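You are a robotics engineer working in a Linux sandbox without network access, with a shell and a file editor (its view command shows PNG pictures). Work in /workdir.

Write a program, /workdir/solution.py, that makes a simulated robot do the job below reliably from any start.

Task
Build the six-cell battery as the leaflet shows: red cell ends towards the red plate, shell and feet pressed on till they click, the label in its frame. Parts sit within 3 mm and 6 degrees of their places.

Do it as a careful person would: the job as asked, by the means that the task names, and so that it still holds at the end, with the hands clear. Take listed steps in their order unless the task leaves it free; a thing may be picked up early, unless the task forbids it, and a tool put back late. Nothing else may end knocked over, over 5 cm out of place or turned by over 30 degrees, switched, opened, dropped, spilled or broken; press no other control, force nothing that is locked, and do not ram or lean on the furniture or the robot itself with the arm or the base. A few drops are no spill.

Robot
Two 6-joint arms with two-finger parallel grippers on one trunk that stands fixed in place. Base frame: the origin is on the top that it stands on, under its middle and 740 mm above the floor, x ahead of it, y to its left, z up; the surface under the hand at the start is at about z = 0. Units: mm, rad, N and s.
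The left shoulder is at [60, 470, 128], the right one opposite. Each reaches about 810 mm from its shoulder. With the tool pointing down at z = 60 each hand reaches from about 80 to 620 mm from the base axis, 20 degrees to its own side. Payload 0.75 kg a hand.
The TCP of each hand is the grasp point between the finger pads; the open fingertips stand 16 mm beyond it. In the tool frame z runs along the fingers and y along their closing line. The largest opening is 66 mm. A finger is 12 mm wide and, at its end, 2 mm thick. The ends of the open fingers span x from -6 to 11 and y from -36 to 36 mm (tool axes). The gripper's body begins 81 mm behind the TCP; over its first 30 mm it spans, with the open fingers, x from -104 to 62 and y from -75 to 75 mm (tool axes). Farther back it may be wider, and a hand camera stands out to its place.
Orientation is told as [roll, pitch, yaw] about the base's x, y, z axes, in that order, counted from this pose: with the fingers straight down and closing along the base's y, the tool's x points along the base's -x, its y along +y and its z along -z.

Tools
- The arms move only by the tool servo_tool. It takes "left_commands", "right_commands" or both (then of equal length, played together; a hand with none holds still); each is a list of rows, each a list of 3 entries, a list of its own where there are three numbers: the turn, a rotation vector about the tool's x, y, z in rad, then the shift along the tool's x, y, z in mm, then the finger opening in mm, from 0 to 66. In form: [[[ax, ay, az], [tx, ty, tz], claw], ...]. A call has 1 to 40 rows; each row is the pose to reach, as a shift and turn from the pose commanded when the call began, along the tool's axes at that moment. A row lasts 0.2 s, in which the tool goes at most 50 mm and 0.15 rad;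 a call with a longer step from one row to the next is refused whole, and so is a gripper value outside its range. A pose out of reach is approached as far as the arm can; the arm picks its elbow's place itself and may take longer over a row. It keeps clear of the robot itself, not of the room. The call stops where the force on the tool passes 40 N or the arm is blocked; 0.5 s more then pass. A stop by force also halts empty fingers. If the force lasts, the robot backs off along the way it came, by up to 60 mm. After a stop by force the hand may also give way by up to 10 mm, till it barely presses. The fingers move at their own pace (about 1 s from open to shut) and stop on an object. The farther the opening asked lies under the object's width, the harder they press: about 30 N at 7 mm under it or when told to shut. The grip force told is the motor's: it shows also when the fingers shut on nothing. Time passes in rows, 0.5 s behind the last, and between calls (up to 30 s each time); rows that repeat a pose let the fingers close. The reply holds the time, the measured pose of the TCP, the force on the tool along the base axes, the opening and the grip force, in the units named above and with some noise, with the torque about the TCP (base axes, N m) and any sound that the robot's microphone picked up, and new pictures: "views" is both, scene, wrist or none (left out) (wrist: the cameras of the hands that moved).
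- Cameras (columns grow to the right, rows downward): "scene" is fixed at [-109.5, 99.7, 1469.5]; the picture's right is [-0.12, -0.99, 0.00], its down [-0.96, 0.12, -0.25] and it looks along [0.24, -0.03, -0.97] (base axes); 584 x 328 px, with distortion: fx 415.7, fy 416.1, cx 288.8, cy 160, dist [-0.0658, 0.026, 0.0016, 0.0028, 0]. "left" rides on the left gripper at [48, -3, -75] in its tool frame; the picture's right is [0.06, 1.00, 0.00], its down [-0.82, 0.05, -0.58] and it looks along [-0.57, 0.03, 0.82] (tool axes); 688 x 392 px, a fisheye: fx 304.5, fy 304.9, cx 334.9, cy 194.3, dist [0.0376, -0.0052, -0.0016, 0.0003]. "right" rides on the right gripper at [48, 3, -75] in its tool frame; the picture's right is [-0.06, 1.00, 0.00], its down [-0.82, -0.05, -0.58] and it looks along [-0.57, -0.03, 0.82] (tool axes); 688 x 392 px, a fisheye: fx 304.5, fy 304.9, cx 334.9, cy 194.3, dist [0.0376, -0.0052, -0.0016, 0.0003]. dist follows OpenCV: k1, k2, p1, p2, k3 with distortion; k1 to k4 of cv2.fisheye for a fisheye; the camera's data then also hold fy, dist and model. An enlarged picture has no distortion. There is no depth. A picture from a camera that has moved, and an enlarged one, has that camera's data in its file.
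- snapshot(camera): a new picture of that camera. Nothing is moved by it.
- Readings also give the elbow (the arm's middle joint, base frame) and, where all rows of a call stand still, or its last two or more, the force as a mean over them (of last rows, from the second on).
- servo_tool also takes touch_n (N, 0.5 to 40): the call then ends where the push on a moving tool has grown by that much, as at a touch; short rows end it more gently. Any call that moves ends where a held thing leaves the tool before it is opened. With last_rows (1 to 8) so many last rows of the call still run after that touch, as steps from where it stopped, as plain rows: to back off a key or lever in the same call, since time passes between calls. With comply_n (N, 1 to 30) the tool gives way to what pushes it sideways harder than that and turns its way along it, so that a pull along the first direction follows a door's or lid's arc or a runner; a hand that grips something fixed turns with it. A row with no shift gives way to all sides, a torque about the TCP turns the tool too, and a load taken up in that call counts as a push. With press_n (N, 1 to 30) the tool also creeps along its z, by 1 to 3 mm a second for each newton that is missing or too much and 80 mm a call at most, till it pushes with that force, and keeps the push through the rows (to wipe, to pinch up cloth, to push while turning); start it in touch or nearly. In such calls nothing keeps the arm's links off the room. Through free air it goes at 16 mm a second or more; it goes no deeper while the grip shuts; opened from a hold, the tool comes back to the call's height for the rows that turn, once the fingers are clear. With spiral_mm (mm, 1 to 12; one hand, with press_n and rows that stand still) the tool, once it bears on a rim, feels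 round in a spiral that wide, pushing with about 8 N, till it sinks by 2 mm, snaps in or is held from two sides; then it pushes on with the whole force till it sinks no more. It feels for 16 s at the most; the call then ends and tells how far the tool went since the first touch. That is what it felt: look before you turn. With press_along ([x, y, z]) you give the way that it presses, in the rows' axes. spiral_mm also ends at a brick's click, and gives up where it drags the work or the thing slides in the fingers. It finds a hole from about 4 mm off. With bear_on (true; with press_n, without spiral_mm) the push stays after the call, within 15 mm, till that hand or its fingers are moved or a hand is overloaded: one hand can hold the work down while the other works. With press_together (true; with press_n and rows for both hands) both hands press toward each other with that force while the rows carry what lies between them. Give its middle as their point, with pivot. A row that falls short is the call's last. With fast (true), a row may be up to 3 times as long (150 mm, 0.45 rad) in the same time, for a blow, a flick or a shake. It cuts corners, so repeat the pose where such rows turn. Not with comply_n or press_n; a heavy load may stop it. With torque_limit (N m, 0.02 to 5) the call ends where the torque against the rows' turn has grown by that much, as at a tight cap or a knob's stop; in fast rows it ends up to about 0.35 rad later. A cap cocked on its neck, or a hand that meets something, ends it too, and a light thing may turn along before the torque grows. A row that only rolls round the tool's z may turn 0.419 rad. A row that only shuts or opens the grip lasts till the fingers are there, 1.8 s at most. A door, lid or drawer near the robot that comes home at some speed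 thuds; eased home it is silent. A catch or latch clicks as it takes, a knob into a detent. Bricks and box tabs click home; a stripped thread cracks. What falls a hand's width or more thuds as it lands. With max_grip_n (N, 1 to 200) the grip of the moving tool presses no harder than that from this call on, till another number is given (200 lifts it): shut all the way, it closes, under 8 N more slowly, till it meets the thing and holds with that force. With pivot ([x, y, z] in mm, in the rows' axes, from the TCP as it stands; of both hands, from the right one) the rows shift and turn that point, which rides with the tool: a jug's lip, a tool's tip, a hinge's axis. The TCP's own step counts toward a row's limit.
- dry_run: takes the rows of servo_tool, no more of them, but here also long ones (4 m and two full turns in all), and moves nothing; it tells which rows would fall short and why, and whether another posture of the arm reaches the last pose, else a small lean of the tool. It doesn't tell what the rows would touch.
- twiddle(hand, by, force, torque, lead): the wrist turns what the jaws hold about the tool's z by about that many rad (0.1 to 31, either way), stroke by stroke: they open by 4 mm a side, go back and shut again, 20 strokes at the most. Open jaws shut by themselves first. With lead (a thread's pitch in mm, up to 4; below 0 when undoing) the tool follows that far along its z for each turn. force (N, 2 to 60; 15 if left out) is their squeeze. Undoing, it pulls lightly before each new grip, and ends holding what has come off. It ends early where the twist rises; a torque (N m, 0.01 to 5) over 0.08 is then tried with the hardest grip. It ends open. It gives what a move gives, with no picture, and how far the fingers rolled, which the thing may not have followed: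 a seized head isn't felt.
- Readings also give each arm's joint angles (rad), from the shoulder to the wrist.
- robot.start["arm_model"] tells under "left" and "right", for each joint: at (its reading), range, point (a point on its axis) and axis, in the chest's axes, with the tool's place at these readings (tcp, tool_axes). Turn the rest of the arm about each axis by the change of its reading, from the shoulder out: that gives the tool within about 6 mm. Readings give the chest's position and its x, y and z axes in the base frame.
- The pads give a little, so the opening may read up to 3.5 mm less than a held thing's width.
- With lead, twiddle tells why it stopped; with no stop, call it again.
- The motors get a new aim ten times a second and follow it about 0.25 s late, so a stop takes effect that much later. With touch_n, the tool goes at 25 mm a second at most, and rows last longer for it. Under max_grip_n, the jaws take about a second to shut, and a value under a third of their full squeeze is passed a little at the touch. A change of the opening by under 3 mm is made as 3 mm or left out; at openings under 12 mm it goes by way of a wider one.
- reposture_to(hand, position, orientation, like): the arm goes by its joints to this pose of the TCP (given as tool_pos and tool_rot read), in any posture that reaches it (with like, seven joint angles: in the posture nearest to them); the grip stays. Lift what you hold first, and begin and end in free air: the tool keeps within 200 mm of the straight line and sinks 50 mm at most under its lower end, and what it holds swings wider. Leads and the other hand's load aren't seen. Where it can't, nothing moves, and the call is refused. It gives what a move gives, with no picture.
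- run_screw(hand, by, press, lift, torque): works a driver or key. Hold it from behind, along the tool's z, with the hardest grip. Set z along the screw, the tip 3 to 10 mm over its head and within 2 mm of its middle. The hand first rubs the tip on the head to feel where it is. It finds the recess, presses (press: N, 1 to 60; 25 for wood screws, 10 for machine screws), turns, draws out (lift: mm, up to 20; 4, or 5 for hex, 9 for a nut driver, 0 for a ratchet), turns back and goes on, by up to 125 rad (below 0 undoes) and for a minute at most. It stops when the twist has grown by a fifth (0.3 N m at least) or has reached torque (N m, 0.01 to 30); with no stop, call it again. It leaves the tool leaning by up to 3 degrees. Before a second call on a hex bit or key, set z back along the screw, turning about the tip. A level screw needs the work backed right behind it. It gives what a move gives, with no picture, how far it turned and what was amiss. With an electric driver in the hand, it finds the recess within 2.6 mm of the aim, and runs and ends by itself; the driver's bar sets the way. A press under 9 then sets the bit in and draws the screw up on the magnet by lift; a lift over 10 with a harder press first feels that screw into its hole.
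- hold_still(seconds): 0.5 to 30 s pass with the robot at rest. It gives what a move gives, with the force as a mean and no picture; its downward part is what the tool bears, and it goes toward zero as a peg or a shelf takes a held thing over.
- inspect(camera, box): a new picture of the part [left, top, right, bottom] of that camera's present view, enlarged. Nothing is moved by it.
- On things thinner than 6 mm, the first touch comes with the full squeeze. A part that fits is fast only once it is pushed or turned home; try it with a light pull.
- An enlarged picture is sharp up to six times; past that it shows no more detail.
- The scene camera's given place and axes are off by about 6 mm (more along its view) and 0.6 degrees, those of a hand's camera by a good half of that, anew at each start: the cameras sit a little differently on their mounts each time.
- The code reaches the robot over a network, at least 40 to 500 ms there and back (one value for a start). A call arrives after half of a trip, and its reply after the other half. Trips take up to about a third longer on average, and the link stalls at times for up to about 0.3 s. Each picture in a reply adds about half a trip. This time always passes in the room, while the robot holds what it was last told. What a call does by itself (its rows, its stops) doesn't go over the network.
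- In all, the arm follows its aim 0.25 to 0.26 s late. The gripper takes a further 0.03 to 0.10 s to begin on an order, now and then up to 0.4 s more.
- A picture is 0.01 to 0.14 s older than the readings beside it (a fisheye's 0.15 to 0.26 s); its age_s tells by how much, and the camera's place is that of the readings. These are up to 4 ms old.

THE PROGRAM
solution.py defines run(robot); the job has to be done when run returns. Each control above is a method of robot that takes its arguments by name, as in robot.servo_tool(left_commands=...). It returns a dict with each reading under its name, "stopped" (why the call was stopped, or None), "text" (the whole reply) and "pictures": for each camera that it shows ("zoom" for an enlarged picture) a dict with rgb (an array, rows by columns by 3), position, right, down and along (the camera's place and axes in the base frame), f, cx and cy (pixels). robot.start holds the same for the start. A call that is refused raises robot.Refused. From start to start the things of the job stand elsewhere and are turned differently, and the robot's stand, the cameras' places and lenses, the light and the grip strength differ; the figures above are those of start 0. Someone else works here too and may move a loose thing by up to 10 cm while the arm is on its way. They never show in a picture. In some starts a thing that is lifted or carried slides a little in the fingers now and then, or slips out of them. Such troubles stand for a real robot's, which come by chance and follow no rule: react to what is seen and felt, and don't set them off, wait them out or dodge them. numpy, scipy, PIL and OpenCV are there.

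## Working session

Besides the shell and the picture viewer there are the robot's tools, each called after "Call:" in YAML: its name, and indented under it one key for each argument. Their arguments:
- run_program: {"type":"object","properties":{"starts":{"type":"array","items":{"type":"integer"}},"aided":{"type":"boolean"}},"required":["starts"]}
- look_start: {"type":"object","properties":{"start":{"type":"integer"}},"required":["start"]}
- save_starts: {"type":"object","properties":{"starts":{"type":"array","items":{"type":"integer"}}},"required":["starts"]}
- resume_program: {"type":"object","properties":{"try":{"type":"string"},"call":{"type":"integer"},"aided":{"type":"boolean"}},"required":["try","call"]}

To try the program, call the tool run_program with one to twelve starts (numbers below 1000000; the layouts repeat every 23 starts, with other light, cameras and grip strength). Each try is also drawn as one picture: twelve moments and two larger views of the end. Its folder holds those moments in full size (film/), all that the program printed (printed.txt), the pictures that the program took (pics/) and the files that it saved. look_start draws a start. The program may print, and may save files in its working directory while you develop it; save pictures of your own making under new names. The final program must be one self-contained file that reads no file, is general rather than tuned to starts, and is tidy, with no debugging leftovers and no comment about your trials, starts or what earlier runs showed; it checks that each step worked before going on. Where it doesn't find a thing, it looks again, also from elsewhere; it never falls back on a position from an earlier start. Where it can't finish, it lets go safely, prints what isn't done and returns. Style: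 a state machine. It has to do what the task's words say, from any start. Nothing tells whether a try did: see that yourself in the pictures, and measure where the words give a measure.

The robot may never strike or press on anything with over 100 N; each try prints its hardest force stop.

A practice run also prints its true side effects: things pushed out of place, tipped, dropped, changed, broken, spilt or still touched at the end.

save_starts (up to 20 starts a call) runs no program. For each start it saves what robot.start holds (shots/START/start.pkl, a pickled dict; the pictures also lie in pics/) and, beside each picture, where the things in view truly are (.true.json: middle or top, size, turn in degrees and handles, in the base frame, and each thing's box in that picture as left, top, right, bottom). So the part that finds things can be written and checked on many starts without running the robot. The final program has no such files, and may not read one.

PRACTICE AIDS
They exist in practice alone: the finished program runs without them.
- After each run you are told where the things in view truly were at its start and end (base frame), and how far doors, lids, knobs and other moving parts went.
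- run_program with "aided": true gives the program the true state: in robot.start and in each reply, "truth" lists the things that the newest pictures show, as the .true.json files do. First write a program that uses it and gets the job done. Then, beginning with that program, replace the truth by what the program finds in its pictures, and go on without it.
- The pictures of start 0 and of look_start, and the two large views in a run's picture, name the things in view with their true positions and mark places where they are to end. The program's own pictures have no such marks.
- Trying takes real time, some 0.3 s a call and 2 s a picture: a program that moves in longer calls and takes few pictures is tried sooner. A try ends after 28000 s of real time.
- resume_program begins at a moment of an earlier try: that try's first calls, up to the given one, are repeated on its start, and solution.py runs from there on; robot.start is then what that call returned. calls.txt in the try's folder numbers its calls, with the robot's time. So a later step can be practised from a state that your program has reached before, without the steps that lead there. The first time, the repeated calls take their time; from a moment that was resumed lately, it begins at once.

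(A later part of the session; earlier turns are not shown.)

```bash
cd /workdir; cat dev/src/50_skills.py; cat dev/src/20_arm.py
```

```text
# --------------------------------------------------------------------------- what an arm can do

HOVER = 24.0
FOREARM = 42.0
ALONG, ACROSS = (0, np.pi), (np.pi / 2, -np.pi / 2)


def squared(frame, hold):
    """A held part's pose in the tool's frame as the pads leave it: midway between them and parallel to them."""
    across = frame[:3, :3] @ hold[:3, 1]
    return pose(frame[:3, 3] * (1, 0, 1), rotation(np.cross(across, (0, 1, 0))) @ frame[:3, :3])


def sighting(point, distance, yaw, pitch=0.0, roll=0.0, slant=0.36):
    """The tool's pose from which its camera sees that point at that distance; at the usual slant, between the fingers."""
    return tool_pose(point, yaw, pitch, roll) @ pose(-np.array([48, 0, -75]) - distance * unit((-slant, 0, 0.93)))


class Worker(Arm):
    """An arm that knows the bench: it keeps clear of things, looks at parts, takes them and sets them down."""

    def __init__(self, robot, side, bench):
        super().__init__(robot, side)
        self.bench, self.parking = bench, tool_pose((280, self.sign * 400, 230))
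        self.fellow = None
        bench.note_arm(self)

    # ---- getting about

    def load(self):
        if self.held is not None:
            return apply(self.in_hand, grid(np.linspace(-1, 1, 9), (-1, 1), (-1, 1)) * self.held.kind.half)

    def forearm_room(self, joints):
        forearm = np.linspace(*self.chain.links(joints)[1][[2, 4]], 9)
        return min(box.clearance(forearm).min() for box in self.bench.walls + [self.bench.fixtures['trunk']]) - FOREARM

    def room(self, path, width=0.0):
        """The least room that the arm and its load have in these postures."""
        boxes, width = self.bench.boxes([self.held]) + hand_boxes(self.fellow.pose), max(self.width, self.claw, width)
        return min(min(self.bench.clearance(self.chain.forward(joints), width, boxes, self.load()), self.forearm_room(joints))
                   for joints in path)

    def can_go(self, tool):
        """Whether the hand can get to that pose and open wide there."""
        joints = self.chain.posture(tool)
        return joints is not None and self.room([joints], 66) > 10 and self.route(tool) is not None

    def open_for(self, tool):
        """Opens the fingers as wide as there is room for at that pose."""
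        boxes = list(self.bench.fixtures.values())
        self.grip(next((width for width in range(66, 20, -6) if self.bench.clearance(tool, width, boxes) > 0), 20))

    def raised(self, tool, height):
        return self.chain.drawn_in(shifted(tool, UP * max(height - tool[2, 3], 0)))

    def routes(self, target):
        """Ways to target, the lowest and shortest first, as their room to spare and their joint angles."""
        for height in np.unique(np.maximum((CARRY, 100, 135, 180, 240), min(self.pose[2, 3], target[2, 3]))):
            first, last = self.raised(self.pose, height), self.raised(target, height)
            hubs = [pose((270, self.sign * 200, height), end[:3, :3]) for end in (first, last)]
            for stops, arc in (([last], False), ([last], True), ([hubs[0], last], False), ([hubs[1], last], False)):
                try:
                    rise, across = self.line(first, 12.0), []
                    for stop in stops:
                        across += self.line(stop, start=(rise + across)[-1], arc=arc)
                    fall = self.line(target, 12.0, across[-1])
                except Trouble:
                    continue
                yield self.room(rise[-1:] + across), rise + rise[-1:] * (len(rise) > 1) + across + across[-1:] * (len(fall) > 1) + fall

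    def route(self, target):
        """The first roomy way up, across and down to target, else the roomiest; or None."""
        best = (-2.0, None)
        for route in self.routes(target):
            best = max(best, route, key=lambda option: option[0])
            if best[0] > 9:
                break
        return best[1]

    def travel(self, target):
        path = self.route(target)
        if path is None:
            raise Trouble('the %s arm has no clear way' % self.side)
        self.follow(path)

    def rise(self, height):
        self.move(self.raised(self.pose, self.pose[2, 3] + height), 5.0, free=False)

    def back_off(self, distance, step=10.0):
        self.move(self.pose @ pose((0, 0, -distance)), step, free=False)

    def get_clear(self):
        """Draws the hand out of its work; an empty one opens a little first."""
        low, beside = self.pose[2, 3] < CARRY + 25, np.linalg.norm((self.pose - self.fellow.pose)[:3, 3]) < 100
        if self.held is None and (low or beside):
            self.grip(self.width + 8)
            self.back_off(70 if beside else 30, 5.0)
        elif low:
            self.rise(30)

    def park(self):
        if np.linalg.norm((self.pose - self.parking)[:3, 3]) > 30:
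            self.travel(self.parking)

    def cost(self, tool, opening, boxes):
        """How awkward it is to come down to that pose and work there."""
        joints = self.chain.posture(tool)
        if joints is None or self.chain.posture(shifted(tool, UP * 32), 0.3) is None or self.forearm_room(joints) < 3:
            return np.inf
        room, stretch = self.bench.clearance(tool, opening, boxes), np.linalg.norm(self.chain.wrist(tool)) - REACH
        return max(3 - room, 0) + 2 * max(-room, 0) + 0.2 * abs(joints[5]) + max(stretch + 35, 0) / 8

    # ---- looking

    def picture_of(self, kind, frame, margin=10.0):
        return self.zoom_on(kind.corners(frame), margin)

    def face(self, point, distance, yaw, turns, pitch=0.0, slant=0.36):
        """Goes to look at a point, with the hand turned from yaw by the first of these angles that serves; tells whether one did."""
        for extra, lean in ((0, 0.0), (0, 0.25), (0, -0.25), (45, 0.0), (45, 0.3), (45, -0.3)):
            for turn in turns:
                tool = sighting(point, distance + extra, yaw + turn, pitch + lean, slant=slant)
                if self.can_go(tool):
                    self.travel(tool)
                    self.grip(66)
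                    return True
        return False

    def side_view(self, kind, frame, tool):
        """A picture of a part from beside the pose in which the tool is to work on it."""
        yaw = yaw_of(tool @ pose(axes=DOWN))
        if not self.face(frame[:3, 3], max(110 + kind.half[0], 140), yaw, (0.8, -0.8, 0.45, -0.45, 1.4, -1.4, 0)):
            self.travel(self.raised(tool, 110))
            self.grip(66)
        return self.picture_of(kind, frame, 25.0)

    def measure_load(self):
        """Finds how the part lies in the fingers."""
        kind = self.held.kind
        view = self.picture_of(kind, self.pose @ self.in_hand).in_hand()
        turn = 1.5 / max(kind.half[0], 20)
        fit, slid = (Fit(kind.shape, [view], self.in_hand, spread, np.eye(3)).run() for spread in
                     ((2, 0.25, 1.2, 0.003, turn, 0.004), (4, 0.25, 3, 0.003, 2.5 * turn, 0.004)))
        fit = slid if slid.score > fit.score + 0.05 else fit
        if fit.score < kind.sure - 0.25:
            raise Trouble('the %s is not seen in the hand' % kind.name)
        self.in_hand = fit.pose

    # ---- handling

    def grips(self, kind, hold):
        return thickness(kind, hold) - kind.squash < self.width < thickness(kind, hold) + 2

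    def take(self, part, frame, hold):
        """Comes down from just above a part and closes on it; if it gets no proper hold, once more a little lower."""
        kind, tool = part.kind, frame @ hold
        opening = max(thickness(kind, hold) + 9, 14)
        self.grip(opening)
        self.settle(tool @ pose((0, 0, -16)), across=1.0, height=2.5, turn=0.02)
        self.move(tool @ pose((0, 0, -3)), 4.0)
        for deeper in (0.0, 2.0):
            self.settle(tool @ pose((0, 0, deeper)), across=0.8, height=0.7, turn=0.015, tries=4)
            if np.linalg.norm((self.pose - tool)[:3, 3]) > 3.5:
                self.bench.note_snags(apply(self.pose, TIP + grid((0,), (-opening / 2, opening / 2), (0,))))
                raise Trouble('the fingers do not get round the %s' % kind.name)
            in_hand = squared(inverse(self.pose) @ frame, hold)
            self.grip(0)
            if self.grips(kind, hold):
                self.held, self.in_hand, self.bench.snags = part, in_hand, []
                return
            missed = self.width < thickness(kind, hold) / 3
            self.grip(opening)
            if missed:
                break
        raise Trouble('the fingers missed the %s' % kind.name)

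    def tool_for(self, frame):
        return frame @ inverse(self.in_hand)

    def let_go(self, by):
        self.held.pose, self.held = self.pose @ self.in_hand, None
        self.grip(max(self.width + by, 13))

    def set_down(self, frame):
        """Stands the held part on the bench."""
        self.travel(shifted(self.tool_for(frame), UP * HOVER))
        self.measure_load()
        tool = self.tool_for(frame)
        self.settle(shifted(tool, UP * 8), across=1.5, height=2.0)
        self.descend(shifted(tool, UP * -0.8), 2.0)
        self.let_go(14.0)
        self.rise(HOVER)

    def unload(self):
        """Lowers what is held till it bears on something, and lets go."""
        self.descend(shifted(self.pose, UP * (TIP[2] + 3 - self.pose[2, 3])))
        self.let_go(14.0)
        self.back_off(HOVER)

    def slot_in(self, goal):
        """Lowers the held part into its seat, trying a little to each side until it goes in."""
        kind = self.held.kind
        for offset in ((0, 0), (0, 0), (0, 0.9), (0, -0.9), (1.2, 0), (-1.2, 0)):
            self.measure_load()
            tool = self.tool_for(goal @ pose((*offset, 0)))
            self.settle(shifted(tool, UP * kind.entry))
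            if self.descend(shifted(tool, UP * kind.release)) < kind.play:
                return
            self.move(shifted(tool, UP * (kind.entry + 3)), 3.0, free=False)
        raise Trouble('the %s does not go into its seat' % kind.name)

    def tuck_in(self, goal):
        """Lowers a cell with one end first, slides that end against its plate and lets the other end down."""
        def tool(way, along, height, tilt):
            return self.tool_for(goal @ pose((way * along, 0, height), rotation((0, way * tilt, 0))))
        first = min((1, -1), key=lambda way: np.linalg.norm(self.chain.wrist(tool(way, 0, 20, 0.13))))
        for way, shove in ((first, 2.0), (first, 3.5), (-first, 2.5)):
            self.measure_load()
            self.settle(tool(way, -1.5, CELL.entry, 0.13), across=0.7)
            if self.descend(tool(way, -1.5, 15.5, 0.13)) < CELL.play:
                self.move(tool(way, shove, 15.5, 0.13), 1.2, free=False)
                self.move(tool(way, shove - 0.8, 11.5, 0.0), 1.2, free=False)
                if self.descend(tool(way, shove - 1.4, CELL.release, 0.0)) < CELL.play:
                    return
            self.move(tool(way, 0, CELL.entry + 3, 0.0), 3.0, free=False)
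        raise Trouble('the cell does not go between its plates')

    def bear_on(self, spot, force, done=lambda height: False, yaws=ACROSS + ALONG):
        """Presses on a spot with the fingertips, ever harder, until done(height over it); gives that height."""
        boxes = list(self.bench.fixtures.values()) + hand_boxes(self.fellow.pose)
        tools = [spot @ holding(0, -3 * abs(lean), yaw, lean) for lean in LEANS[:7] for yaw in yaws]
        cost, tool = cheapest((self.cost(tool, 0, boxes) + rank / 2, tool) for rank, tool in enumerate(tools))
        if cost == np.inf:
            raise Trouble('the %s arm cannot press there' % self.side)
        self.travel(shifted(tool, UP * 12))
        self.settle(shifted(tool, UP * 10), across=0.8, height=2.0, turn=0.02)
        height, aim = self.descend(tool), tool
        try:
            for push in np.arange(8, force + 1, 4):
                if done(height) or self.force[2] > 37:
                    break
                self.push(aim, push)
                drift, height = (self.pose - tool)[:3, 3] * (1, 1, 0), self.above(tool)
                aim = shifted(aim, -0.6 * drift.clip(-1.5, 1.5))
        except Trouble as stop:
            print('The press ended early:', stop)
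        return height

    def press(self, *how):
        height = self.bear_on(*how)
        self.rise(14)
        return height
# --------------------------------------------------------------------------- arms

JOINTS = [0, 1, 3, 4, 5, 6]
LINK_MASS = np.array([0.0, 0.8, 0.6, 0.3, 0.3, 0.8])
WRIST_TO_TCP = 200.0
REACH = 592.0
STIFFNESS = np.array([60.0, 280.0, 240.0, 40.0, 105.0, 40.0])  # N m per rad
CAMERAS = {'left': nudge((48.0, -2.9, -74.6, -0.4897, -0.4616, 1.4597)),
           'right': nudge((48.0, 2.9, -74.6, -0.4687, -0.4981, 1.5746))}


class Trouble(Exception):
    """A step did not work out."""


class Chain:
    """The kinematics of one arm, from the robot's own model."""

    def __init__(self, start, side):
        model = start['arm_model'][side]
        chest = pose(start['chest position'], orthonormal(np.array(start['chest axes']).T))
        self.home = np.array(model['at'])[JOINTS]
        self.limits = np.array(model['range'])[JOINTS]
        self.points = apply(chest, np.array(model['point'])[JOINTS])
        self.axes = unit(np.array(model['axis'])[JOINTS] @ chest[:3, :3].T)
        self.tool = chest @ pose(model['tcp'], orthonormal(np.array(model['tool_axes']).T))
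        self.shoulder = self.points[1]

    def corrected(self, offsets, shift):
        """The chain whose joints truly stand that much further than they read, and which is shifted as a whole."""
        other = copy.copy(self)
        other.home, other.points, other.tool = self.home - offsets, self.points + shift, shifted(self.tool, shift)
        other.shoulder = other.points[1]
        return other

    def links(self, joints):
        """The tool's pose, and a point on each joint's axis with that axis."""
        turn, shift = np.eye(3), np.zeros(3)
        points, axes = np.empty((6, 3)), np.empty((6, 3))
        for j in range(6):
            points[j], axes[j] = turn @ self.points[j] + shift, turn @ self.axes[j]
            turn = turn @ rotation(self.axes[j] * (joints[j] - self.home[j]))
            shift = points[j] - turn @ self.points[j]
        return pose(shift, turn) @ self.tool, points, axes

    def forward(self, joints):
        return self.links(joints)[0]

    def jacobian(self, joints):
        tool, points, axes = self.links(joints)
        return tool, np.vstack([np.cross(axes, tool[:3, 3] - points).T, axes.T])

    def solve(self, target, seed):
        """The joint angles near seed that reach target, or None."""
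        joints = np.array(seed, float)
        scale = np.array([1, 1, 1, WRIST_TO_TCP, WRIST_TO_TCP, WRIST_TO_TCP])
        for _ in range(40):
            tool, slope = self.jacobian(joints)
            error = scale * np.r_[target[:3, 3] - tool[:3, 3], rotation_vector(target[:3, :3] @ tool[:3, :3].T)]
            if np.abs(error).max() < 0.01:
                return joints
            slope = slope * scale[:, None]
            step = np.linalg.solve(slope.T @ slope + np.eye(6), slope.T @ error)
            joints += step * min(1.0, 0.5 / np.abs(step).max())
        return None

    def wrist(self, target):
        return target[:3, 3] - WRIST_TO_TCP * target[:3, 2] - self.shoulder

    def allows(self, joints, spare):
        margin = 0.1 + 0.15 * spare
        return (joints > self.limits[:, 0] + margin).all() and (joints < self.limits[:, 1] - margin).all()

    def posture(self, target, spare=1.0):
        """The usual posture (elbow up, forearm not flipped) for a pose, with some reach to spare; or None."""
        wrist = self.wrist(target)
        if np.linalg.norm(wrist) > REACH - 12 * spare or np.hypot(wrist[0], wrist[1]) < 110 + 15 * spare:
            return None
        seed = self.home.copy()
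        seed[0] = np.arctan2(wrist[1], wrist[0]) * self.axes[0, 2]
        tool, _, axes = self.links(seed)
        seed[5] += rotation_vector(target[:3, :3] @ tool[:3, :3].T) @ axes[5]
        joints = self.solve(target, seed)
        if joints is None:
            return None
        joints[5] = wrap(joints[5])
        return joints if self.allows(joints, spare) and abs(joints[3]) < 2.2 else None

    def drawn_in(self, target):
        """That pose, shifted level towards the shoulder as far as it takes to reach it."""
        wrist = self.wrist(target)
        excess = np.hypot(*wrist[:2]) - np.sqrt((REACH - 6) ** 2 - wrist[2] ** 2)
        return shifted(target, -max(excess, 0) * unit(wrist * (1, 1, 0)))

    def gravity(self, joints):
        """The torque (N m) of the arm's own weight on each joint."""
        tool, points, axes = self.links(joints)
        centres = np.vstack([(points[:5] + points[1:]) / 2, apply(tool, (-10, 0, -100))])
        moments = np.cumsum((LINK_MASS[:, None] * centres)[::-1], 0)[::-1]
        masses = np.cumsum(LINK_MASS[::-1])[::-1]
        return np.sum(np.cross(moments - masses[:, None] * points, -0.00981 * UP) * axes, 1)


class Arm:
    """One arm. Its poses are true ones: the readings corrected by the calibration."""

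    def __init__(self, robot, side):
        self.robot, self.side = robot, side
        self.sign = 1 if side == 'left' else -1
        self.model = Chain(robot.start, side)
        self.chain, self.mount = self.model, CAMERAS[side]
        self.bias = np.zeros((2, 6))
        self.claw, self.held, self.in_hand, self.sounds = 66.0, None, None, ''
        self.gaps, self.gap, self.cast = [], np.zeros(6), np.zeros(2)
        self.read(robot.start)
        self.lens = self.view(robot.start['pictures'][side])
        self.command, self.synced = self.joints.copy(), False

    # ---- readings and pictures

    def read(self, reply):
        self.reply, self.sounds = reply, self.sounds + str(reply.get('heard', ''))
        roll, pitch, yaw = reply[self.side + '_tool_rot']
        rough = np.array(reply[self.side + '_joint angles'])[JOINTS]
        self.told = tool_pose(reply[self.side + '_tool_pos'], yaw, pitch, roll)
        fine = self.model.solve(pose(self.told[:3, 3] + self.gap[:3], rotation(self.gap[3:]) @ self.told[:3, :3]), rough)
        self.joints = rough if fine is None or np.abs(fine - rough).max() > 0.03 else fine
        self.width = reply[self.side + '_gripper_width']
        self.force = np.array(reply[self.side + '_contact_force'], float)
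        return reply

    @property
    def pose(self):
        return self.chain.forward(self.joints)

    def view(self, picture):
        """Places a picture; the first after a move also tells how the pictures' poses differ from the readings."""
        view = View(picture)
        tool = view.read @ inverse(CAMERAS[self.side])
        if self.told is not None:
            self.gaps.append(np.r_[(tool - self.told)[:3, 3], rotation_vector(tool[:3, :3] @ self.told[:3, :3].T)])
            self.gap, self.told = np.median(self.gaps, 0), None
        joints = self.model.solve(tool, self.joints)
        self.joints = self.joints if joints is None else joints
        view.arm, view.joints, view.width, view.cast = self, self.joints.copy(), self.width, self.cast
        view.tool = self.pose
        view.pose = view.tool @ self.mount
        return view

    def look(self):
        return self.view(self.robot.snapshot(camera=self.side)['pictures'][self.side])

    def zoom(self, box):
        return self.view(self.robot.inspect(camera=self.side, box=[int(v) for v in box])['pictures']['zoom'])

    def zoom_on(self, points, margin=10.0):
        """A picture of these points and a margin round them, enlarged if they leave room for that."""
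        self.lens.pose = self.pose @ self.mount
        size = np.array(self.lens.rgb.shape[1::-1]) - 1
        pixels = np.clip(self.lens.project(points), 0, size)
        half = np.ptp(pixels, axis=0).max() / 2 + margin / self.lens.pixel_size(points.mean(0))
        if half > 0.65 * size[1]:
            return self.look()
        half = np.clip(half, size[0] / 12, size[1] / 2)
        middle = np.clip((pixels.min(0) + pixels.max(0)) / 2, half, size - half)
        return self.zoom([*(middle - half), *(middle + half)])

    # ---- motion

    def sync(self):
        """Gives the arm an absolute aim, so that the commanded pose is known again."""
        self.command = self.joints + self.lag(self.joints, np.zeros(6))
        aim = self.model.forward(self.command)
        angles = Rotation.from_matrix(aim[:3, :3] @ DOWN).as_euler('xyz')
        self.read(self.robot.reposture_to(hand=self.side, position=aim[:3, 3].tolist(), orientation=angles.tolist(),
                                          like=self.reply[self.side + '_joint angles']))
        self.synced = True

    def lag(self, joints, direction):
        """How far the command has to lead each joint, at rest (0) or moving (-1 or 1)."""
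        load = self.chain.gravity(joints)
        rest = np.array([0, -2.9, -1.4, -5, -5, 0]) * load
        band = np.array([3, 6 + 1.5 * abs(load[1]), 6, 2, 3, 2.5])
        learnt = np.where(direction > 0, self.bias[1], self.bias[0]) * np.abs(direction) + \
            self.bias.mean(0) * (1 - np.abs(direction))
        return (rest + band * direction) / 1000 + learnt

    def play(self, commands, **options):
        """Sends a list of commanded joint angles as rows of servo_tool."""
        if not self.synced:
            self.sync()
        commands = self.paced(commands)
        for first in range(0, len(commands), 40):
            origin = inverse(self.model.forward(self.command))
            steps = [origin @ self.model.forward(joints) for joints in commands[first:first + 40]]
            rows = [[rotation_vector(step[:3, :3]).tolist(), step[:3, 3].tolist(), float(self.claw)] for step in steps]
            reply = self.read(self.robot.servo_tool(**{self.side + '_commands': rows}, **options))
            self.command = commands[first + len(rows) - 1]
            if reply['stopped']:
                self.synced = False
                raise Trouble(reply['stopped'])
        return reply

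    def paced(self, commands):
        """Splits steps that are too long for one row."""
        result, last = [], self.command
        for joints in commands:
            step = inverse(self.chain.forward(last)) @ self.chain.forward(joints)
            size = max(np.linalg.norm(step[:3, 3]) / 45, np.linalg.norm(rotation_vector(step[:3, :3])) / 0.13)
            count = max(1, int(np.ceil(size)))
            result += [last + (joints - last) * (k + 1) / count for k in range(count)]
            last = joints
        return result

    def follow(self, path, free=True):
        """Runs along joint angles, with the command leading by what friction holds back."""
        before, commands = self.joints, []
        for joints in path:
            moving = np.abs(joints - before) > 0.0012
            direction = np.where(moving, np.sign(joints - before), 0)
            before = np.where(moving, joints, before)
            commands.append(joints + self.lag(joints, direction))
        self.play(commands + [commands[-1], path[-1] + self.lag(path[-1], 0.3 * direction)])
        if np.linalg.norm((self.chain.forward(path[-1]) - self.pose)[:3, 3]) > 18:
            self.synced = False
            raise Trouble('the %s arm fell short' % self.side)
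        if free:
            miss = np.clip(path[-1] - self.joints, -0.008, 0.008)
            for j in np.flatnonzero(direction):
                self.bias[int(direction[j] > 0), j] += 0.3 * miss[j]
            self.bias = np.clip(self.bias, -0.015, 0.015)

    def line(self, target, step=30.0, start=None, arc=False):
        """Joint angles along the way to target, straight or else round the shoulder."""
        first = self.joints if start is None else start
        last = self.chain.posture(target, 0.0)
        if last is None:
            raise Trouble('a pose is out of reach of the %s arm' % self.side)
        origin = self.chain.forward(first)
        length = np.linalg.norm(target[:3, 3] - origin[:3, 3])
        turn = np.abs((last - first)[3:]).sum() + abs(last[0] - first[0])
        count = max(1, int(np.ceil(max(length / step, turn / 0.16))))
        path = []
        for k in range(1, count + 1):
            share = k / count
            joints = first + (last - first) * share
            place = origin[:3, 3] + (target[:3, 3] - origin[:3, 3]) * share
            straight = None if arc else self.chain.solve(pose(place, self.chain.forward(joints)[:3, :3]), joints)
            usable = straight is not None and np.abs(straight - joints).max() < 0.6 and self.chain.allows(straight, 0.0)
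            path.append(straight if usable else joints)
        return path

    def move(self, target, step=30.0, free=True):
        self.follow(self.line(target, step), free)

    def settle(self, target, across=0.4, height=1.2, turn=0.008, tries=8):
        """Corrects until the tool is that near to target; the demands ease a little with each try."""
        for attempt in range(tries):
            error = (self.pose - target)[:3, 3]
            twist = np.abs(rotation_vector(self.pose[:3, :3] @ target[:3, :3].T)).max()
            if max(np.abs(error[:2]).max() / across, abs(error[2]) / height, twist / turn) < 1 + 0.07 * attempt:
                break
            self.move(target, 4.0)

    def above(self, target):
        return (self.pose - target)[2, 3]

    def descend(self, target, step=3.0):
        """Goes down to target in short steps, urging a little where it stalls; tells how far above it the tool was held up."""
        give, urge = np.sum(self.chain.jacobian(self.joints)[1][2] ** 2 / STIFFNESS) / 1000, 0.0
        while self.above(target) > 0.7 and urge <= 6:
            before = self.above(target)
            self.move(shifted(target, UP * (max(before - step, 0) - urge * give)), 1.6, free=False)
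            urge = urge + 2 if before - self.above(target) < 0.25 * min(step, before) else urge // 2
        return self.above(target)

    def push(self, target, force):
        """Leads the command so that the tool, at target's place and its present height, pushes straight down."""
        joints = self.line(shifted(target, UP * self.above(target)))[-1]
        torque = self.chain.jacobian(joints)[1][2] * -force / 1000
        command = joints + self.lag(joints, np.sign(torque) * (np.abs(torque) > 0.3)) + torque / STIFFNESS
        return self.play([command] * 2)

    def grip(self, opening):
        self.claw = float(np.clip(opening, 0, 66))
        if not self.synced:
            self.sync()
        self.play([self.command] * 2)
```

```bash
cd /workdir; cat dev/src/35_parts.py; cat dev/src/45_plans.py
```

```text
# --------------------------------------------------------------------------- the parts
# Each part's frame lies in its middle, with x along it and z up as it sits in the battery.

def block_shape(half, details):
    """A box; details(y) gives the edges and spots of the face at y, and details(None) those of the top."""
    half = np.array(half, float)
    faces = {key: details(key) for key in (half[1], -half[1], None)}

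    def shape(eye):
        sight = unit(eye * (0, 1, 1) + 1e-6)
        shown = [faces[np.sign(eye[1]) * half[1]]] if abs(sight[1]) > 0.2 else []
        shown += [faces[None]] if sight[2] > 0.2 or not shown else []
        spots = [(name, points, weight / len(shown)) for _, marks in shown for name, points, weight in marks]
        aside = np.array([0, sight[2], -sight[1]]) * (np.abs(sight[:0:-1]) @ half[1:] + 3)
        beside = [way * aside + (share * half[0], 0, 0) for way in (1, -1) for share in (-0.9, 0, 0.9)]
        spots.append((spots[0][0], np.vstack([grid((-half[0] - 6, half[0] + 6), (0,), (0,)), beside]), -0.7))
        return np.vstack([box_edges(eye, half)] + [edges for edges, _ in shown]), spots
    return shape


def plate_shape(colour):
    along = (-18, -14, -10, -6, 6, 10, 14, 18)

    def details(y):
        if y is None:
            return np.vstack([segment((x, -2, 9), (x, 2, 9)) for x in (-3, 3)]), [(colour, grid(along, (0,), (9,)), 1.0)]
        edges = [panel(-16.3, 16.3, y, -5, 5)] + [segment((x, y, 5), (x, y, 9)) for x in (-3, 3)]
        return np.vstack(edges), [(colour, np.vstack([grid(along, (y,), (7,)), grid((-18.4, 18.4), (y,), (-4, 2))]), 1.0)]
    return block_shape((20.5, 2, 9), details)


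def connector_details(y):
    bounds, between = grid((-13.5, 0, 13.5), (-0.6, 0.6), (0,)).sum(1), (-17, -11.2, -6.7, -2.2, 2.2, 6.7, 11.2, 17)
    if y is None:
        return np.vstack([segment((x, -3, 9), (x, 3, 9)) for x in bounds]), [('yellow', grid(between, (0,), (9,)), 1.0)]
    return np.vstack([segment((x, y, -1), (x, y, 9)) for x in bounds]), [('yellow', grid(between, (y,), (-5, 5)), 1.0)]


def board_details(y):
    chips = [(-7, 7, -5.5, 3.5)] + [(way * left, way * right, low, high) for way in (1, -1) for left, right, low, high in
                                    ((47, 57, -7, 7), (34, 40, 2, 8), (17, 27, -6.5, 0.5))]
    if y is None:
        edges = [segment((x, side * 0.8, high), (x, side * 2.9, high)) for side in (1, -1) for *ends, _, high in chips for x in ends]
        return np.vstack(edges), [('green', grid(np.linspace(-58, 58, 12), (0,), (9,)), 1.0)]
    edges = [panel(left, right, np.sign(y) * 2.9, low, high) for left, right, low, high in chips]
    bare = np.vstack([grid((-31, -23, -12, 0, 12, 23, 31), (y,), (7.5,)), grid((-44, -31, -12, 12, 31, 44), (y,), (0,))])
    return np.vstack(edges), [('green', bare, 1.0)]


def cell_shape(eye):
    edges = [flanks(eye, -31, 26, 9), ring(eye, 25, 9), ring(eye, -32.3, 8.8, -1), ring(eye, 32, 8.8, 1)]
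    sight = unit(eye * (0, 1, 1) + 1e-6)
    aside = np.cross((1, 0, 0), sight)

    def band(xs, across):
        return np.array([(x, 0, 0) + a * aside + np.sqrt(max(81 - a * a, 0)) * sight for x in xs for a in across])
    outside = np.vstack([band((-24, -8, 8), (-13, 13)), [(-42, 0, 0)]])
    return np.vstack(edges), [('teal', band(np.linspace(-28, 20, 7), (-6.5, 0, 6.5)), 0.6),
                              ('red', band((28.5,), (-5, 0, 5)), 0.4), ('teal', outside, -0.5)]


def foot_shape(eye):
    swap = [2, 0, 1]
    back = [1, 2, 0, 4, 5, 3]
    rings = [ring(eye[swap], *circle) for circle in ((4, 6.8, 1), (2.7, 8, 1), (-4, 8, -1))]
    edges = np.vstack(rings + [flanks(eye[swap], -4, 2.7, 8)])[:, back]
    sight = unit(eye)
    aside = unit(np.cross(sight, (0.1, 0.2, 1)))
    circle = np.array([np.cos(a) * aside + np.sin(a) * np.cross(sight, aside) for a in np.arange(10) * np.pi / 5])
    return edges, [('dark', np.vstack([3.5 * circle, 6 * aside, -6 * aside]), 1.0), ('dark', 13 * circle, -1.0)]


def shell_shape(eye):
    lines = [rectangle(48.2, 21.1, 7.5), rectangle(49.35, 22.25, 7.5)]
    inside = grid(np.linspace(-105, 105, 9), (-25.5, -10, 10, 25.5), (7.5,))
    outside = np.vstack([grid(np.linspace(-100, 100, 6), (-42, 42), (0,)), grid((-125, 125), (-15, 15), (0,))])
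    return np.vstack([box_edges(eye, (111.9, 28.9, 7.4))] + lines), [('grey', inside, 1.0), ('grey', outside, -0.4)]


def label_shape(eye):
    margin = np.vstack([grid((-42, 42), (-14, 0, 14), (0,)), grid(np.linspace(-30, 30, 5), (-17,), (0,))])
    dispenser = np.vstack([grid((0, 20, 40), (-45, -27, 27, 45), (0,)), grid((55, 75), (-30, 0, 30), (0,))])
    return rectangle(45, 19, 0), [('white', margin, 1.0), ('white', dispenser, -0.7), ('blue', dispenser, -0.7)]


def leaflet_shape(eye):
    return polygon(apply(LEAFLET_SHEET, [(0, -210, -148), (0, 210, -148), (0, 210, 148), (0, -210, 148)])), []


UPRIGHT = ((0, 0, 0),)
EITHER_WAY = UPRIGHT + ((0, 0, 2),)
UP_OR_FLAT = UPRIGHT + ((1, 0, 0), (-1, 0, 0))
LEAFLET_SHEET = pose(axes=rotation((0, 0.46, 0))) @ pose((0, 0, 148))


class Kind:
    """A sort of part."""

    def __init__(self, name, half, shape, colour, gaps, sure, rests=UP_OR_FLAT, spins=2, tips=2.5, shifts=(0, 8, -8),
                 squash=2.5, entry=14.0, release=1.5, play=2.0, force=24.0):
        self.name, self.half, self.shape = name, np.array(half, float), shape
        self.colour, self.gaps = colour, gaps  # the colour that gives it away, and the width of gaps in that colour
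        self.sure = sure  # the least score of a close picture that does show it
        self.rests = [rotation(np.pi / 2 * np.array(rest)) for rest in rests]  # the ways it may lie
        self.spins = [flat_pose(0, 0, 0, 2 * np.pi * k / spins) for k in range(spins)]  # turns that leave it the same
        self.tips, self.shifts = tips, shifts  # the fingertips take it at this height, at one of these places along it
        self.squash = squash  # held properly, it reads at most this much thinner than it is
        self.entry, self.release = entry, release  # it is lined up, and let go, this far over its seat
        self.play = play  # held up by less than this, it has entered its seat
        self.force = force  # the most that it is pressed with

    def height(self, axes):
        """How high its middle is when it lies like that on the bench."""
        return self.half[2] if self is CELL else np.abs(axes[2]) @ self.half

    def corners(self, frame):
        return apply(frame, grid((-1, 1), (-1, 1), (-1, 1)) * self.half)


BLACK_PLATE = Kind('black plate', (20.5, 2, 9), plate_shape('dark'), 'dark', 11, 0.8)
WHITE_PLATE = Kind('white plate', (20.5, 2, 9), plate_shape('cream'), 'cream', 12, 0.7)
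RED_PLATE = Kind('red plate', (20.5, 2, 9), plate_shape('red'), 'red', 12, 0.8)
BOARD = Kind('board', (60, 3, 9), block_shape((60, 0.8, 9), board_details), 'green', 15, 0.65,
             shifts=(0, 14, -14, 25, -25), squash=5.0)
CONNECTOR = Kind('connector', (20, 3, 9), block_shape((20, 3, 9), connector_details), 'yellow', 4, 0.8, play=5.0, force=32.0)
CELL = Kind('cell', (32.5, 9, 9), cell_shape, 'teal', 4, 0.88, EITHER_WAY, spins=1, tips=-3.0, shifts=(0, 7, -7, 14, -14),
            squash=2.0, entry=24.0, release=8.5, play=3.0)
SHELL = Kind('upper shell', (112, 29, 7.5), shell_shape, 'grey', 1, 0.8, UPRIGHT, tips=0.5, shifts=(0, 12, -12, 26, -26, 40, -40),
             squash=4.0, entry=15.0, release=1.0, play=4.0, force=36.0)
FOOT = Kind('foot', (8, 8, 4), foot_shape, 'dark', 4, 0.95, UPRIGHT, spins=12, tips=-2.0, shifts=(0,),
            squash=5.5, entry=7.5, release=0.0, play=3.5, force=36.0)
LABEL = Kind('label', (45, 19, 0.1), label_shape, 'white', 1, 0.8, EITHER_WAY)
PLATES = (BLACK_PLATE, WHITE_PLATE, RED_PLATE)


def patches(view, kind, height):
    """Poses on a level plane where patches of a kind's colour suggest it; a patch that is too short may be either end."""
    mask = (view.colour(kind.colour) > 0.45).astype(np.uint8)
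    scale = view.focal[0] / (view.height + 30 - height)
    if kind in (SHELL, LABEL):
        mask = cv2.morphologyEx(mask, cv2.MORPH_CLOSE, disc(5 * scale))
        mask = cv2.morphologyEx(mask, cv2.MORPH_OPEN, disc(kind.half[1] * scale))
    count, labels = cv2.connectedComponents(cv2.dilate(mask, disc(kind.gaps * scale)))
    stride = 1 + len(rows) // 40000
    rows, columns = rows[::stride], columns[::stride]
    points = view.on_plane(np.c_[columns, rows], height)
    shown = view.sees(points) & (np.abs(points[:, :2] - (300, 0)) < (420, 760)).all(1)
    points, numbers = points[shown, :2].astype(np.float32), labels[rows, columns][shown]
    for number in np.flatnonzero(np.bincount(numbers, minlength=count) >= 8):
        middle, sides, angle = cv2.minAreaRect(points[numbers == number])
        lacking = 2 * kind.half[0] - max(sides)
        if -32 < lacking < kind.half[0] and min(sides) < 2 * kind.half[1:].max() + 32:
            patch = flat_pose(*middle, height, np.radians(angle) + (sides[1] > sides[0]) * np.pi / 2)
            for shift in (lacking / 2, -lacking / 2) if abs(lacking) > 22 else (0,):
                yield patch @ pose((shift, 0, 0))


def disc(size):
    size = 2 * int(size / 2) + 1
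    return cv2.getStructuringElement(cv2.MORPH_ELLIPSE, (size, size))


def spread_of(kind, shift):
    """How far a part's pose may be from a guess that is good to about that shift."""
    turn = shift / max(kind.half[0], 15)
    return shift, shift, shift, 0.003 if kind is CELL else min(0.02 * shift, shift / kind.half[1]), turn, turn


def locate(view, kind, guess):
    """The best fit for a part that should be near a guess."""
    support = guess[2, 3] - kind.height(guess[:3, :3])
    fits = find(view, kind, lambda place: np.linalg.norm((place - guess[:3, 3])[:2]) < 25 + kind.half[0] / 2,
                support if support > 10 else 3.0)
    return max(fits + [Fit(kind.shape, [view], guess, spread_of(kind, 3.0)).run()], key=lambda fit: fit.score)


def find(view, kind, wanted=lambda place: True, support=3.0):
    """Fits for the things of that kind which one picture shows."""
    found = []
    for patch in patches(view, kind, support + kind.half[2]):
        if wanted(patch[:3, 3]):
            size = max(kind.half[0], 15)
            spread = (3.5, 2.5 + size / 50, 2.5, 0.03, 2.5 / size, 3.5 / size)
            guesses = [pose((*patch[:2, 3], support + kind.height(rest)), patch[:3, :3] @ rest) for rest in kind.rests]
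            found.append(max((Fit(kind.shape, [view], guess, spread, patch[:3, :3]).run(480, 2) for guess in guesses),
                             key=lambda fit: fit.score))
    return found
# --------------------------------------------------------------------------- choosing an arm and a hold

LEANS = (0.0, 0.15, -0.15, 0.3, -0.3, 0.42, -0.42, 0.55, -0.55)
RELAY = 9.0  # the cost of standing a part on the bench and taking it anew

# A plan: the arm; the turn from the part's pose to its pose in the shut fingers, and the tool's pose in that;
# and the pose to bring it to, or None if it has to go by way of the bench.
Plan = namedtuple('Plan', 'cost arm turn hold goal')


def holding(along, tips, yaw=0.0, lean=0.0):
    """The tool's pose in the frame of a part that it holds from above."""
    return tool_pose((along, 0, tips + 4 * abs(np.sin(lean))), yaw, lean) @ pose(-TIP)


def thickness(kind, hold):
    return 2 * kind.half[np.abs(hold[:3, 1]).argmax()]


def handing_place(kind):
    """How far from a part's middle each of two hands holds it."""
    return min(kind.half[0] - 9, 14)


def holds(part):
    """The ways to take a part, each with its cost and whether it also serves to put the part in."""
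    kind = part.kind
    if part.toppled:
        upright = pose(axes=rotation((np.sign(part.pose[2, 1]) * -np.pi / 2, 0, 0)))
        return [(upright @ holding(way * handing_place(kind), 1.0 - kind.half[1], yaw, lean), 10 * abs(lean), True)
                for way in (1, -1) for yaw in (0, np.pi) for lean in LEANS[:7]]
    ways = [(holding(along, kind.tips, yaw, lean), abs(along) / 7 + 10 * abs(lean), abs(lean) < 0.5)
            for along in kind.shifts for yaw in ((0, np.pi) if kind is CELL else (0,)) for lean in LEANS]
    if kind is CELL:
        ways += [(pose(axes=rotation((roll, 0, 0))) @ hold, cost + 2.5, serves) for hold, cost, serves in ways for roll in (0.2, -0.2)]
    if kind in PLATES + (CONNECTOR,):
        ways += [(holding(0, -2.0, np.pi / 2, lean), 3 + 10 * abs(lean), False) for lean in LEANS]
    if kind is CONNECTOR:
        ways += [(holding(0, 3.5, np.pi / 2, lean), 6 + 10 * abs(lean), True) for lean in LEANS[:5]]
    return ways


def turns(part):
    """The turns by which the fingers may come at a part, each with its cost; a roll tips any but a cell a little."""
    kind = part.kind
    rolls = {CELL: (0.2, 0.4), SHELL: (0.06,), FOOT: ()}.get(kind, () if part.toppled else (0.13,))
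    rolls = [(0, 0)] + [(way * roll, 8 * roll if kind is CELL else 6) for roll in rolls for way in (1, -1)]
    return [(spin @ pose(axes=rotation((roll, 0, 0))), cost) for roll, cost in rolls
            for spin in kind.spins[:1 if part.toppled else None]]


def meetings(arm, hold):
    """The pose in which an arm holds out a toppled part, its top turned to the other arm."""
    frames = [pose((290, 0, 130), rotation((arm.sign * np.pi / 4, 0, 0)) @ rotation((0, 0, yaw))) for yaw in (0, np.pi)]
    return [frame for frame in frames if (frame @ hold)[2, 2] < 0]


def cheapest(options):
    return min(options, key=lambda option: option[0], default=(np.inf, None))


class Planner:
    """Plans for bringing a part to a seat."""

    def __init__(self, bench, arms, part, seat):
        self.bench, self.arms, self.part, self.seat = bench, arms, part, seat
        self.round_seat = bench.boxes([part] + [other for other in bench.parts if other.kind is CELL or not other.seat], jig=False)
        ways = [(arm, hold, cost, *(self.putting(arm, hold) if serves else (np.inf, None)))
                for arm in arms for hold, cost, serves in holds(part)]
        self.least = min(cost + put for _, _, cost, put, _ in ways)
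        if self.least == np.inf:
            raise Trouble('the seat of the %s is out of reach' % part.kind.name)
        self.options = [Plan(cost + put - self.least, arm, None, hold, goal) if part.toppled or put < self.least + RELAY
                        else Plan(cost + RELAY, arm, None, hold, None) for arm, hold, cost, put, goal in ways]

    def putting(self, arm, hold):
        """The cost of putting the part in with that hold, and its pose then."""
        kind = self.part.kind
        goals = meetings(arm, hold) if self.part.toppled else [self.bench.goal(self.seat) @ spin for spin in kind.spins]
        return cheapest((arm.cost(goal @ pose(kind.release * UP) @ hold, thickness(kind, hold) + 5, self.round_seat), goal)
                        for goal in goals)

    def best(self, frame, arms):
        """The cheapest plan if the part lies at that pose."""
        boxes, best = self.bench.boxes([self.part]), Plan(np.inf, None, None, None, None)
        for option in sorted(self.options, key=lambda option: option.cost):
            for turn, cost in turns(self.part) if option.arm in arms else ():
                if option.cost + cost < best.cost:
                    tool = frame @ turn @ option.hold
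                    cost += self.part.wariness(option.arm, tool)
                    cost += option.arm.cost(tool, thickness(self.part.kind, option.hold) + 8, boxes)
                    best = cheapest([best, option._replace(cost=option.cost + cost, turn=turn)])
        return best

    def resting_place(self, arm, hold):
        """A bare spot on which that arm can stand the part, and from which it gets to its seat most easily."""
        half, bench = self.part.kind.half, self.bench
        boxes, side = bench.boxes([self.part]), np.sign(bench.goal(self.seat)[1, 3])
        ground = grid(np.linspace(-1, 1, 9) * (half[0] + 10), np.linspace(-1, 1, 5) * (half[1] + 14), (-half[2],))
        frames = np.array([flat_pose(x, y, half[2], yaw) for x, y, yaw in
                           grid(range(110, 450, 15), range(-300, 310, 15), np.arange(8) * np.pi / 4)])
        frames = frames[np.linalg.norm(carried(frames @ hold, np.array([[0, 0, -WRIST_TO_TCP]]))[:, 0] - arm.chain.shoulder, axis=1) < REACH - 14]
        frames = frames[bench.is_bare(carried(frames, ground)).all(1)]
        room = np.min([box.clearance(carried(frames, ground + 10 * UP)).min(1) for box in boxes], 0)
        order = np.argsort(np.abs(frames[:, 1, 3] - side * 25) / 15 - np.minimum(room, 25) / 6)
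        best = (np.inf, None)
        for rank, frame in enumerate(frames[order][room[order] > 0][:500]):
            cost = arm.cost(frame @ hold, thickness(self.part.kind, hold) + 14, boxes)
            if cost < best[0]:
                best = cheapest([best, (cost + self.best(frame, self.arms).cost, frame)])
            if best[0] < 2 + rank / 40:
                break
        return best[1]
```

```bash
cd /workdir; python3 dev/rep.py 034 2>&1 | cut -c1-220 | head -90
```

```text
== 034_start30 #961 t1958 cpu95 finish 
   {'search': 1, 'relay': 2, 'hand_over': 1} ['[273.6 -2.3 0. ] -90.3 views [15, 15] fingers [2, 2] med 0.15 rms 0.26']
   low: check foot -0.11
   label: ['1.20[0.4 -0.6 0.4 0. 0.1 -0.4]'] lays 5
   off: []
== 034_start31 #922 t1833 cpu98 finish 
   {'search': 2, 'relay': 1, 'recover': 1} ['[268.5 -49.2 0. ] -90.02 views [14, 15] fingers [2, 2] med 0.20 rms 0.32']
   344 #715 check foot [-90. 0.5] 'the foot lies askew') <- check
   low: check black plate -0.06, locate cell -0.86, measure_load foot -0.23, check foot -0.08, approach upper shell -0.02
   label: ['1.22[0.1 1.2 0.4 0. 0.1 0.2]'] lays 3
   off: []
== 034_start34 #1061 t2022 cpu106 finish 
   {'search': 7, 'relay': 1, 'recover': 2} ['[276.1 99. 0. ] -90.06 views [15, 13] fingers [2, 2] med 0.16 rms 0.27']
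   360 #858 fetch foot [90. 0.5] 'the fingers missed the foot') <- fetch take
   410 #945 take_label label [0. 0.5] 'a pose is out of reach of the left arm') <- take_label rise move line
   low: locate foot -0.95, check foot -0.09, approach upper shell -0.00
   label: ['1.23[0.1 -0.3 0.4 0. 0.1 -0. ]'] lays 3
== 034_start35 #968 t2209 cpu90 finish 
   {'search': 2, 'relay': 1, 'recover': 2} ['[263.1 0.5 0. ] -89.81 views [15, 15] fingers [2, 2] med 0.18 rms 0.44']
   343 #763 check foot [-90. 0.5] 'the foot lies askew') <- check
   397 #849 take_label label [0. 0.5] 'a pose is out of reach of the left arm') <- take_label rise move line
   low: locate cell -0.79, measure_load foot -0.12, check foot -0.12
   label: ['1.26[0.1 -1.1 0.4 -0. 0.1 -0.1]'] lays 3
   off: ['cell-70 [-2.  0.  0.] yaw 0 tilt 152']
== 034_start36 #897 t1763 cpu85 finish 
   {'search': 3, 'recover': 2} ['[274.1 99.1 0. ] -90.02 views [15, 12] fingers [2, 2] med 0.17 rms 0.29']
   292 #640 insert upper shell [0. 0.5] 'stopped in row 40 (right hand): the held thing left the tool; the commanded pose is now the measur
   375 #782 take_label label [0. 0.5] 'a pose is out of reach of the left arm') <- take_label rise move line
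   low: locate foot -0.91
   label: ['1.23[0.4 0.1 0.4 0. 0.1 0.6]'] lays 3
   off: []
== 034_start49 #919 t1767 cpu89 finish 
   {'search': 1, 'relay': 1} ['[276.8 -50.2 0. ] -89.88 views [14, 15] fingers [2, 2] med 0.19 rms 0.46']
   low: check foot -0.06, approach upper shell -0.04
   label: ['1.22[0.3 1.6 0.4 -0. 0.1 0.2]'] lays 5
   off: []
```

```bash
cd /workdir; sed -n 325,375p runs/034_start31/log.txt | cut -c1-220; echo ======; sed -n 325,370p runs/034_start35/log.txt | cut -c1-220
```

```text
      #692 servo_tool: heard: snap
    push 20 [-0.3 2.1 0.4] F [5.3 12.7 24.6] #692
#693 t1390 cpu83 fetch foot [-90. 0.5]
    plan right 4.3 at [580.6 -104.7 6.1] hold [0. 0. -0.8] lean 0.30 roll 0.00 
    fit locate v[118] 1.17 (0.70 1.00) moved [-4.5 -1.1 -3.7 0.8 -7.7 -0.4] vs truth [-6.4 -0.4 -1. ] tilt 0
    plan right 6.1 at [585.6 -104.4 3. ] hold [0. 0. -0.4] lean 0.42 roll 0.00 
    fit fetch v[118, 119] 0.97 (0.47 1.00) moved [-0.1 -0.3 -0.3 -0.3 0.3 -0. ] each ['1.20', '0.74'] vs truth [-6.3 -0.2 -1.3] tilt 0
    grip r 25.0 -> 24.9
    settle r [0. 0.6 -0.8 0.1 0. 0. ] #701
    settle r [-0. -0.5 -0. 0. -0. 0.1] #703
    grip r 0 -> 12.6
#705 t1419 cpu85 insert foot [-90. 0.5]
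    fit measure_load v[120] 0.72 (0.32 0.82) moved [0.1 0.3 -1.1 -0. 1.6 0. ]
    fit measure_load v[120] 0.86 (0.46 0.87) moved [4.6 0.1 -5.1 0. -13. -0. ]
    settle r [-0.2 0.3 0. -0. 0.1 -0. ] #708
    descend [0.1 1.2 0.7] F [0.8 2.8 4.1] #713
    grip r 20.4 -> 20.4
#715 t1439 cpu86 check foot [-90. 0.5]
    fit check v[121, 122] 1.03 (0.64 0.98) moved [-4.4 0.7 3.3 -0.5 -22.7 -1. ] each ['1.20', '1.05'] vs truth [-5.8 1.4 0.3] tilt 25
  !! Trouble('the foot lies askew') <- check
#720 t1446 cpu86 recover foot [-90. 0.5]
#722 t1450 cpu87 fetch foot [-90. 0.5]
    plan left 0.7 at [266.2 37.4 38.3] hold [0. 0. -2.] lean 0.00 roll 0.00 
    fit locate v[123] 1.16 (0.69 0.94) moved [-0.3 -0.4 0.7 -0.4 -2.5 -0.6] vs truth [-5.7 0.7 0.8] tilt 25
    plan left 0.4 at [266.3 36.7 38.8] hold [0. 0. -2.] lean 0.00 roll 0.00 
    fit fetch v[123, 124] 1.14 (0.66 0.97) moved [-0.9 -0.4 -1.1 -0.6 0.5 -0.8] each ['1.13', '1.16'] vs truth [-5.6 0.1 -0.6] tilt 25
    grip l 25.0 -> 24.6
    settle l [0.5 -1. 0. -0.1 -0.1 0.1] #731
    settle l [-0.7 -0.3 -0.2 -0. -0. 0.1] #733
    grip l 0 -> 14.7
#735 t1478 cpu88 insert foot [-90. 0.5]
    fit measure_load v[125] 1.10 (0.61 1.00) moved [-0.4 0.2 0.5 -0. 0.5 0. ]
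    fit measure_load v[125] 1.10 (0.61 1.00) moved [-0.4 0.2 0.6 -0. 0.6 0. ]
    settle l [0.2 -0.4 0. -0.1 0.1 -0.2] #739
    descend [0.7 -1.1 1.3] F [-1.5 2.3 10.6] #746
    grip l 20.7 -> 20.7
#748 t1502 cpu89 check foot [-90. 0.5]
    fit check v[126, 127] 0.87 (0.48 0.80) moved [0.8 0.4 3.2 -0.3 2.3 0.1] each ['1.12', '0.65'] vs truth [-5.3 1.3 1.2] tilt 0
#753 t1509 cpu89 click foot [-90. 0.5]
    grip l 0 -> 0.0
    settle l [0.3 0.3 0.3 -0.1 -0. -0.1] #756
      #764 servo_tool: heard: snap
    descend [0.9 -0.4 1. ] F [-2.7 7.8 6.9] #766
#767 t1535 cpu90 fetch foot [90. 0.5]
    plan right 0.0 at [149.2 -178.1 7.3] hold [0. 0. -2.] lean 0.00 roll 0.00 
    fit locate v[128] 1.23 (0.77 0.94) moved [-0.1 -0.5 -2.3 0.6 -0.9 0. ] vs truth [-6.6 1.4 1. ] tilt 0
    plan right 0.0 at [149.4 -177.6 5. ] hold [0. 0. -2.] lean 0.00 roll 0.00 
    fit fetch v[128, 129] 1.16 (0.68 0.96) moved [0. -0.2 0. -0.2 -0.5 -0. ] each ['1.12', '1.19'] vs truth [-6.6 1.6 1. ] tilt 0
    grip r 25.0 -> 24.6
    settle r [-0.3 0. -1.2 -0.1 -0.1 -0.1] #777
    settle r [0.2 0.2 0.6 0. -0.1 -0. ] #779
======
    push 20 [-0.8 -0.3 0.6] F [3.1 -10.6 24.4] #729
#730 t1659 cpu76 fetch foot [-90. 0.5]
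    plan right 3.8 at [29.7 -276.2 7. ] hold [0. 0. -0.8] lean 0.30 roll 0.00 
    fit locate v[119] 1.23 (0.75 0.97) moved [-0.6 -0.3 -1.9 -0.5 -1.5 0.1] vs truth [-9.9 -0.7 1.1] tilt 0
    plan right 3.8 at [29.1 -276.7 5.1] hold [0. 0. -0.8] lean 0.30 roll 0.00 
    fit fetch v[119, 120] 1.23 (0.75 0.97) moved [-0. 0.3 -0.6 0.6 0. -0. ] each ['1.21', '1.25'] vs truth [-10. -0.4 0.5] tilt 0
    grip r 25.0 -> 24.9
    settle r [0.7 0. 0. -0.3 -0.3 -0. ] #740
    settle r [-0.4 0.4 0.7 0.1 -0.1 -0.1] #742
    grip r 0 -> 12.3
#744 t1696 cpu77 insert foot [-90. 0.5]
    fit measure_load v[121] 0.83 (0.44 0.81) moved [0.3 0.4 -0.8 -0. -0.2 -0. ]
    fit measure_load v[121] 0.85 (0.46 0.80) moved [0.5 0.4 -1.9 -0. -1.4 -0. ]
    settle r [0.3 -0.2 0.9 -0.1 -0.2 -0.1] #753
    descend [1.5 3.8 1.9] F [1.2 4.5 7.5] #761
    grip r 20.4 -> 20.4
#763 t1738 cpu78 check foot [-90. 0.5]
    fit check v[122, 123] 0.86 (0.47 0.98) moved [-4.1 -2.5 4.8 3.3 -13.4 3.8] each ['0.97', '0.96'] vs truth [-11.4 0.7 0.8] tilt 26
  !! Trouble('the foot lies askew') <- check
#769 t1759 cpu78 recover foot [-90. 0.5]
#771 t1764 cpu79 fetch foot [-90. 0.5]
    plan left 0.2 at [265.6 94.7 39.8] hold [0. 0. -2.] lean 0.00 roll 0.00 
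    fit locate v[124] 1.15 (0.70 0.93) moved [-0.7 0.5 -1.4 2.9 -11. 5.4] vs truth [-10.8 0.4 -0.6] tilt 26
    plan left 1.7 at [266.2 94.4 38.4] hold [0. 0. -2.] lean 0.00 roll 0.00 
    fit fetch v[124, 125] 1.02 (0.55 0.97) moved [0.7 -0.5 1.6 -0.2 0.2 -0.3] each ['1.01', '1.05'] vs truth [-11.2 0.9 1.1] tilt 26
    grip l 25.0 -> 25.5
    settle l [0.6 -0.8 1.2 -0.1 -0.2 -0. ] #780
    settle l [-0.6 0.2 0.5 0. 0. -0.1] #783
    grip l 0 -> 14.4
#785 t1800 cpu80 insert foot [-90. 0.5]
    fit measure_load v[126] 1.10 (0.60 1.00) moved [0.4 0.1 -0.8 -0. 1.8 0. ]
    fit measure_load v[126] 1.12 (0.62 1.00) moved [0.5 0.1 -1.2 -0. 1.8 0. ]
    settle l [-0.3 -0.1 -0. -0. -0.1 -0.2] #788
    descend [0.9 -1.1 1.9] F [-1.8 4. 11.9] #794
    grip l 20.4 -> 20.4
#796 t1825 cpu81 check foot [-90. 0.5]
    fit check v[127, 128] 0.83 (0.59 0.51) moved [0.9 0.1 3.1 0.1 0.7 0. ] each ['1.09', '0.60'] vs truth [-12.1 0.8 1.1] tilt 0
#801 t1833 cpu81 click foot [-90. 0.5]
    grip l 0 -> 0.0
    settle l [0.6 -0.4 -0.2 -0.2 0.1 -0. ] #804
    descend [0. -0.2 2.2] F [-4. 6. 8.8] #810
    push 8 [-0.4 0.1 2. ] F [2.5 -4.4 12.6] #811
    push 12 [-1.1 0.8 1.9] F [1.3 -3.1 16.8] #812
    push 16 [-1.7 1.6 1.8] F [-0.7 -1.2 16.9] #813
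      #814 servo_tool: heard: snap
    push 20 [-2.4 2.3 0.8] F [0.9 -2.2 20.1] #814
```

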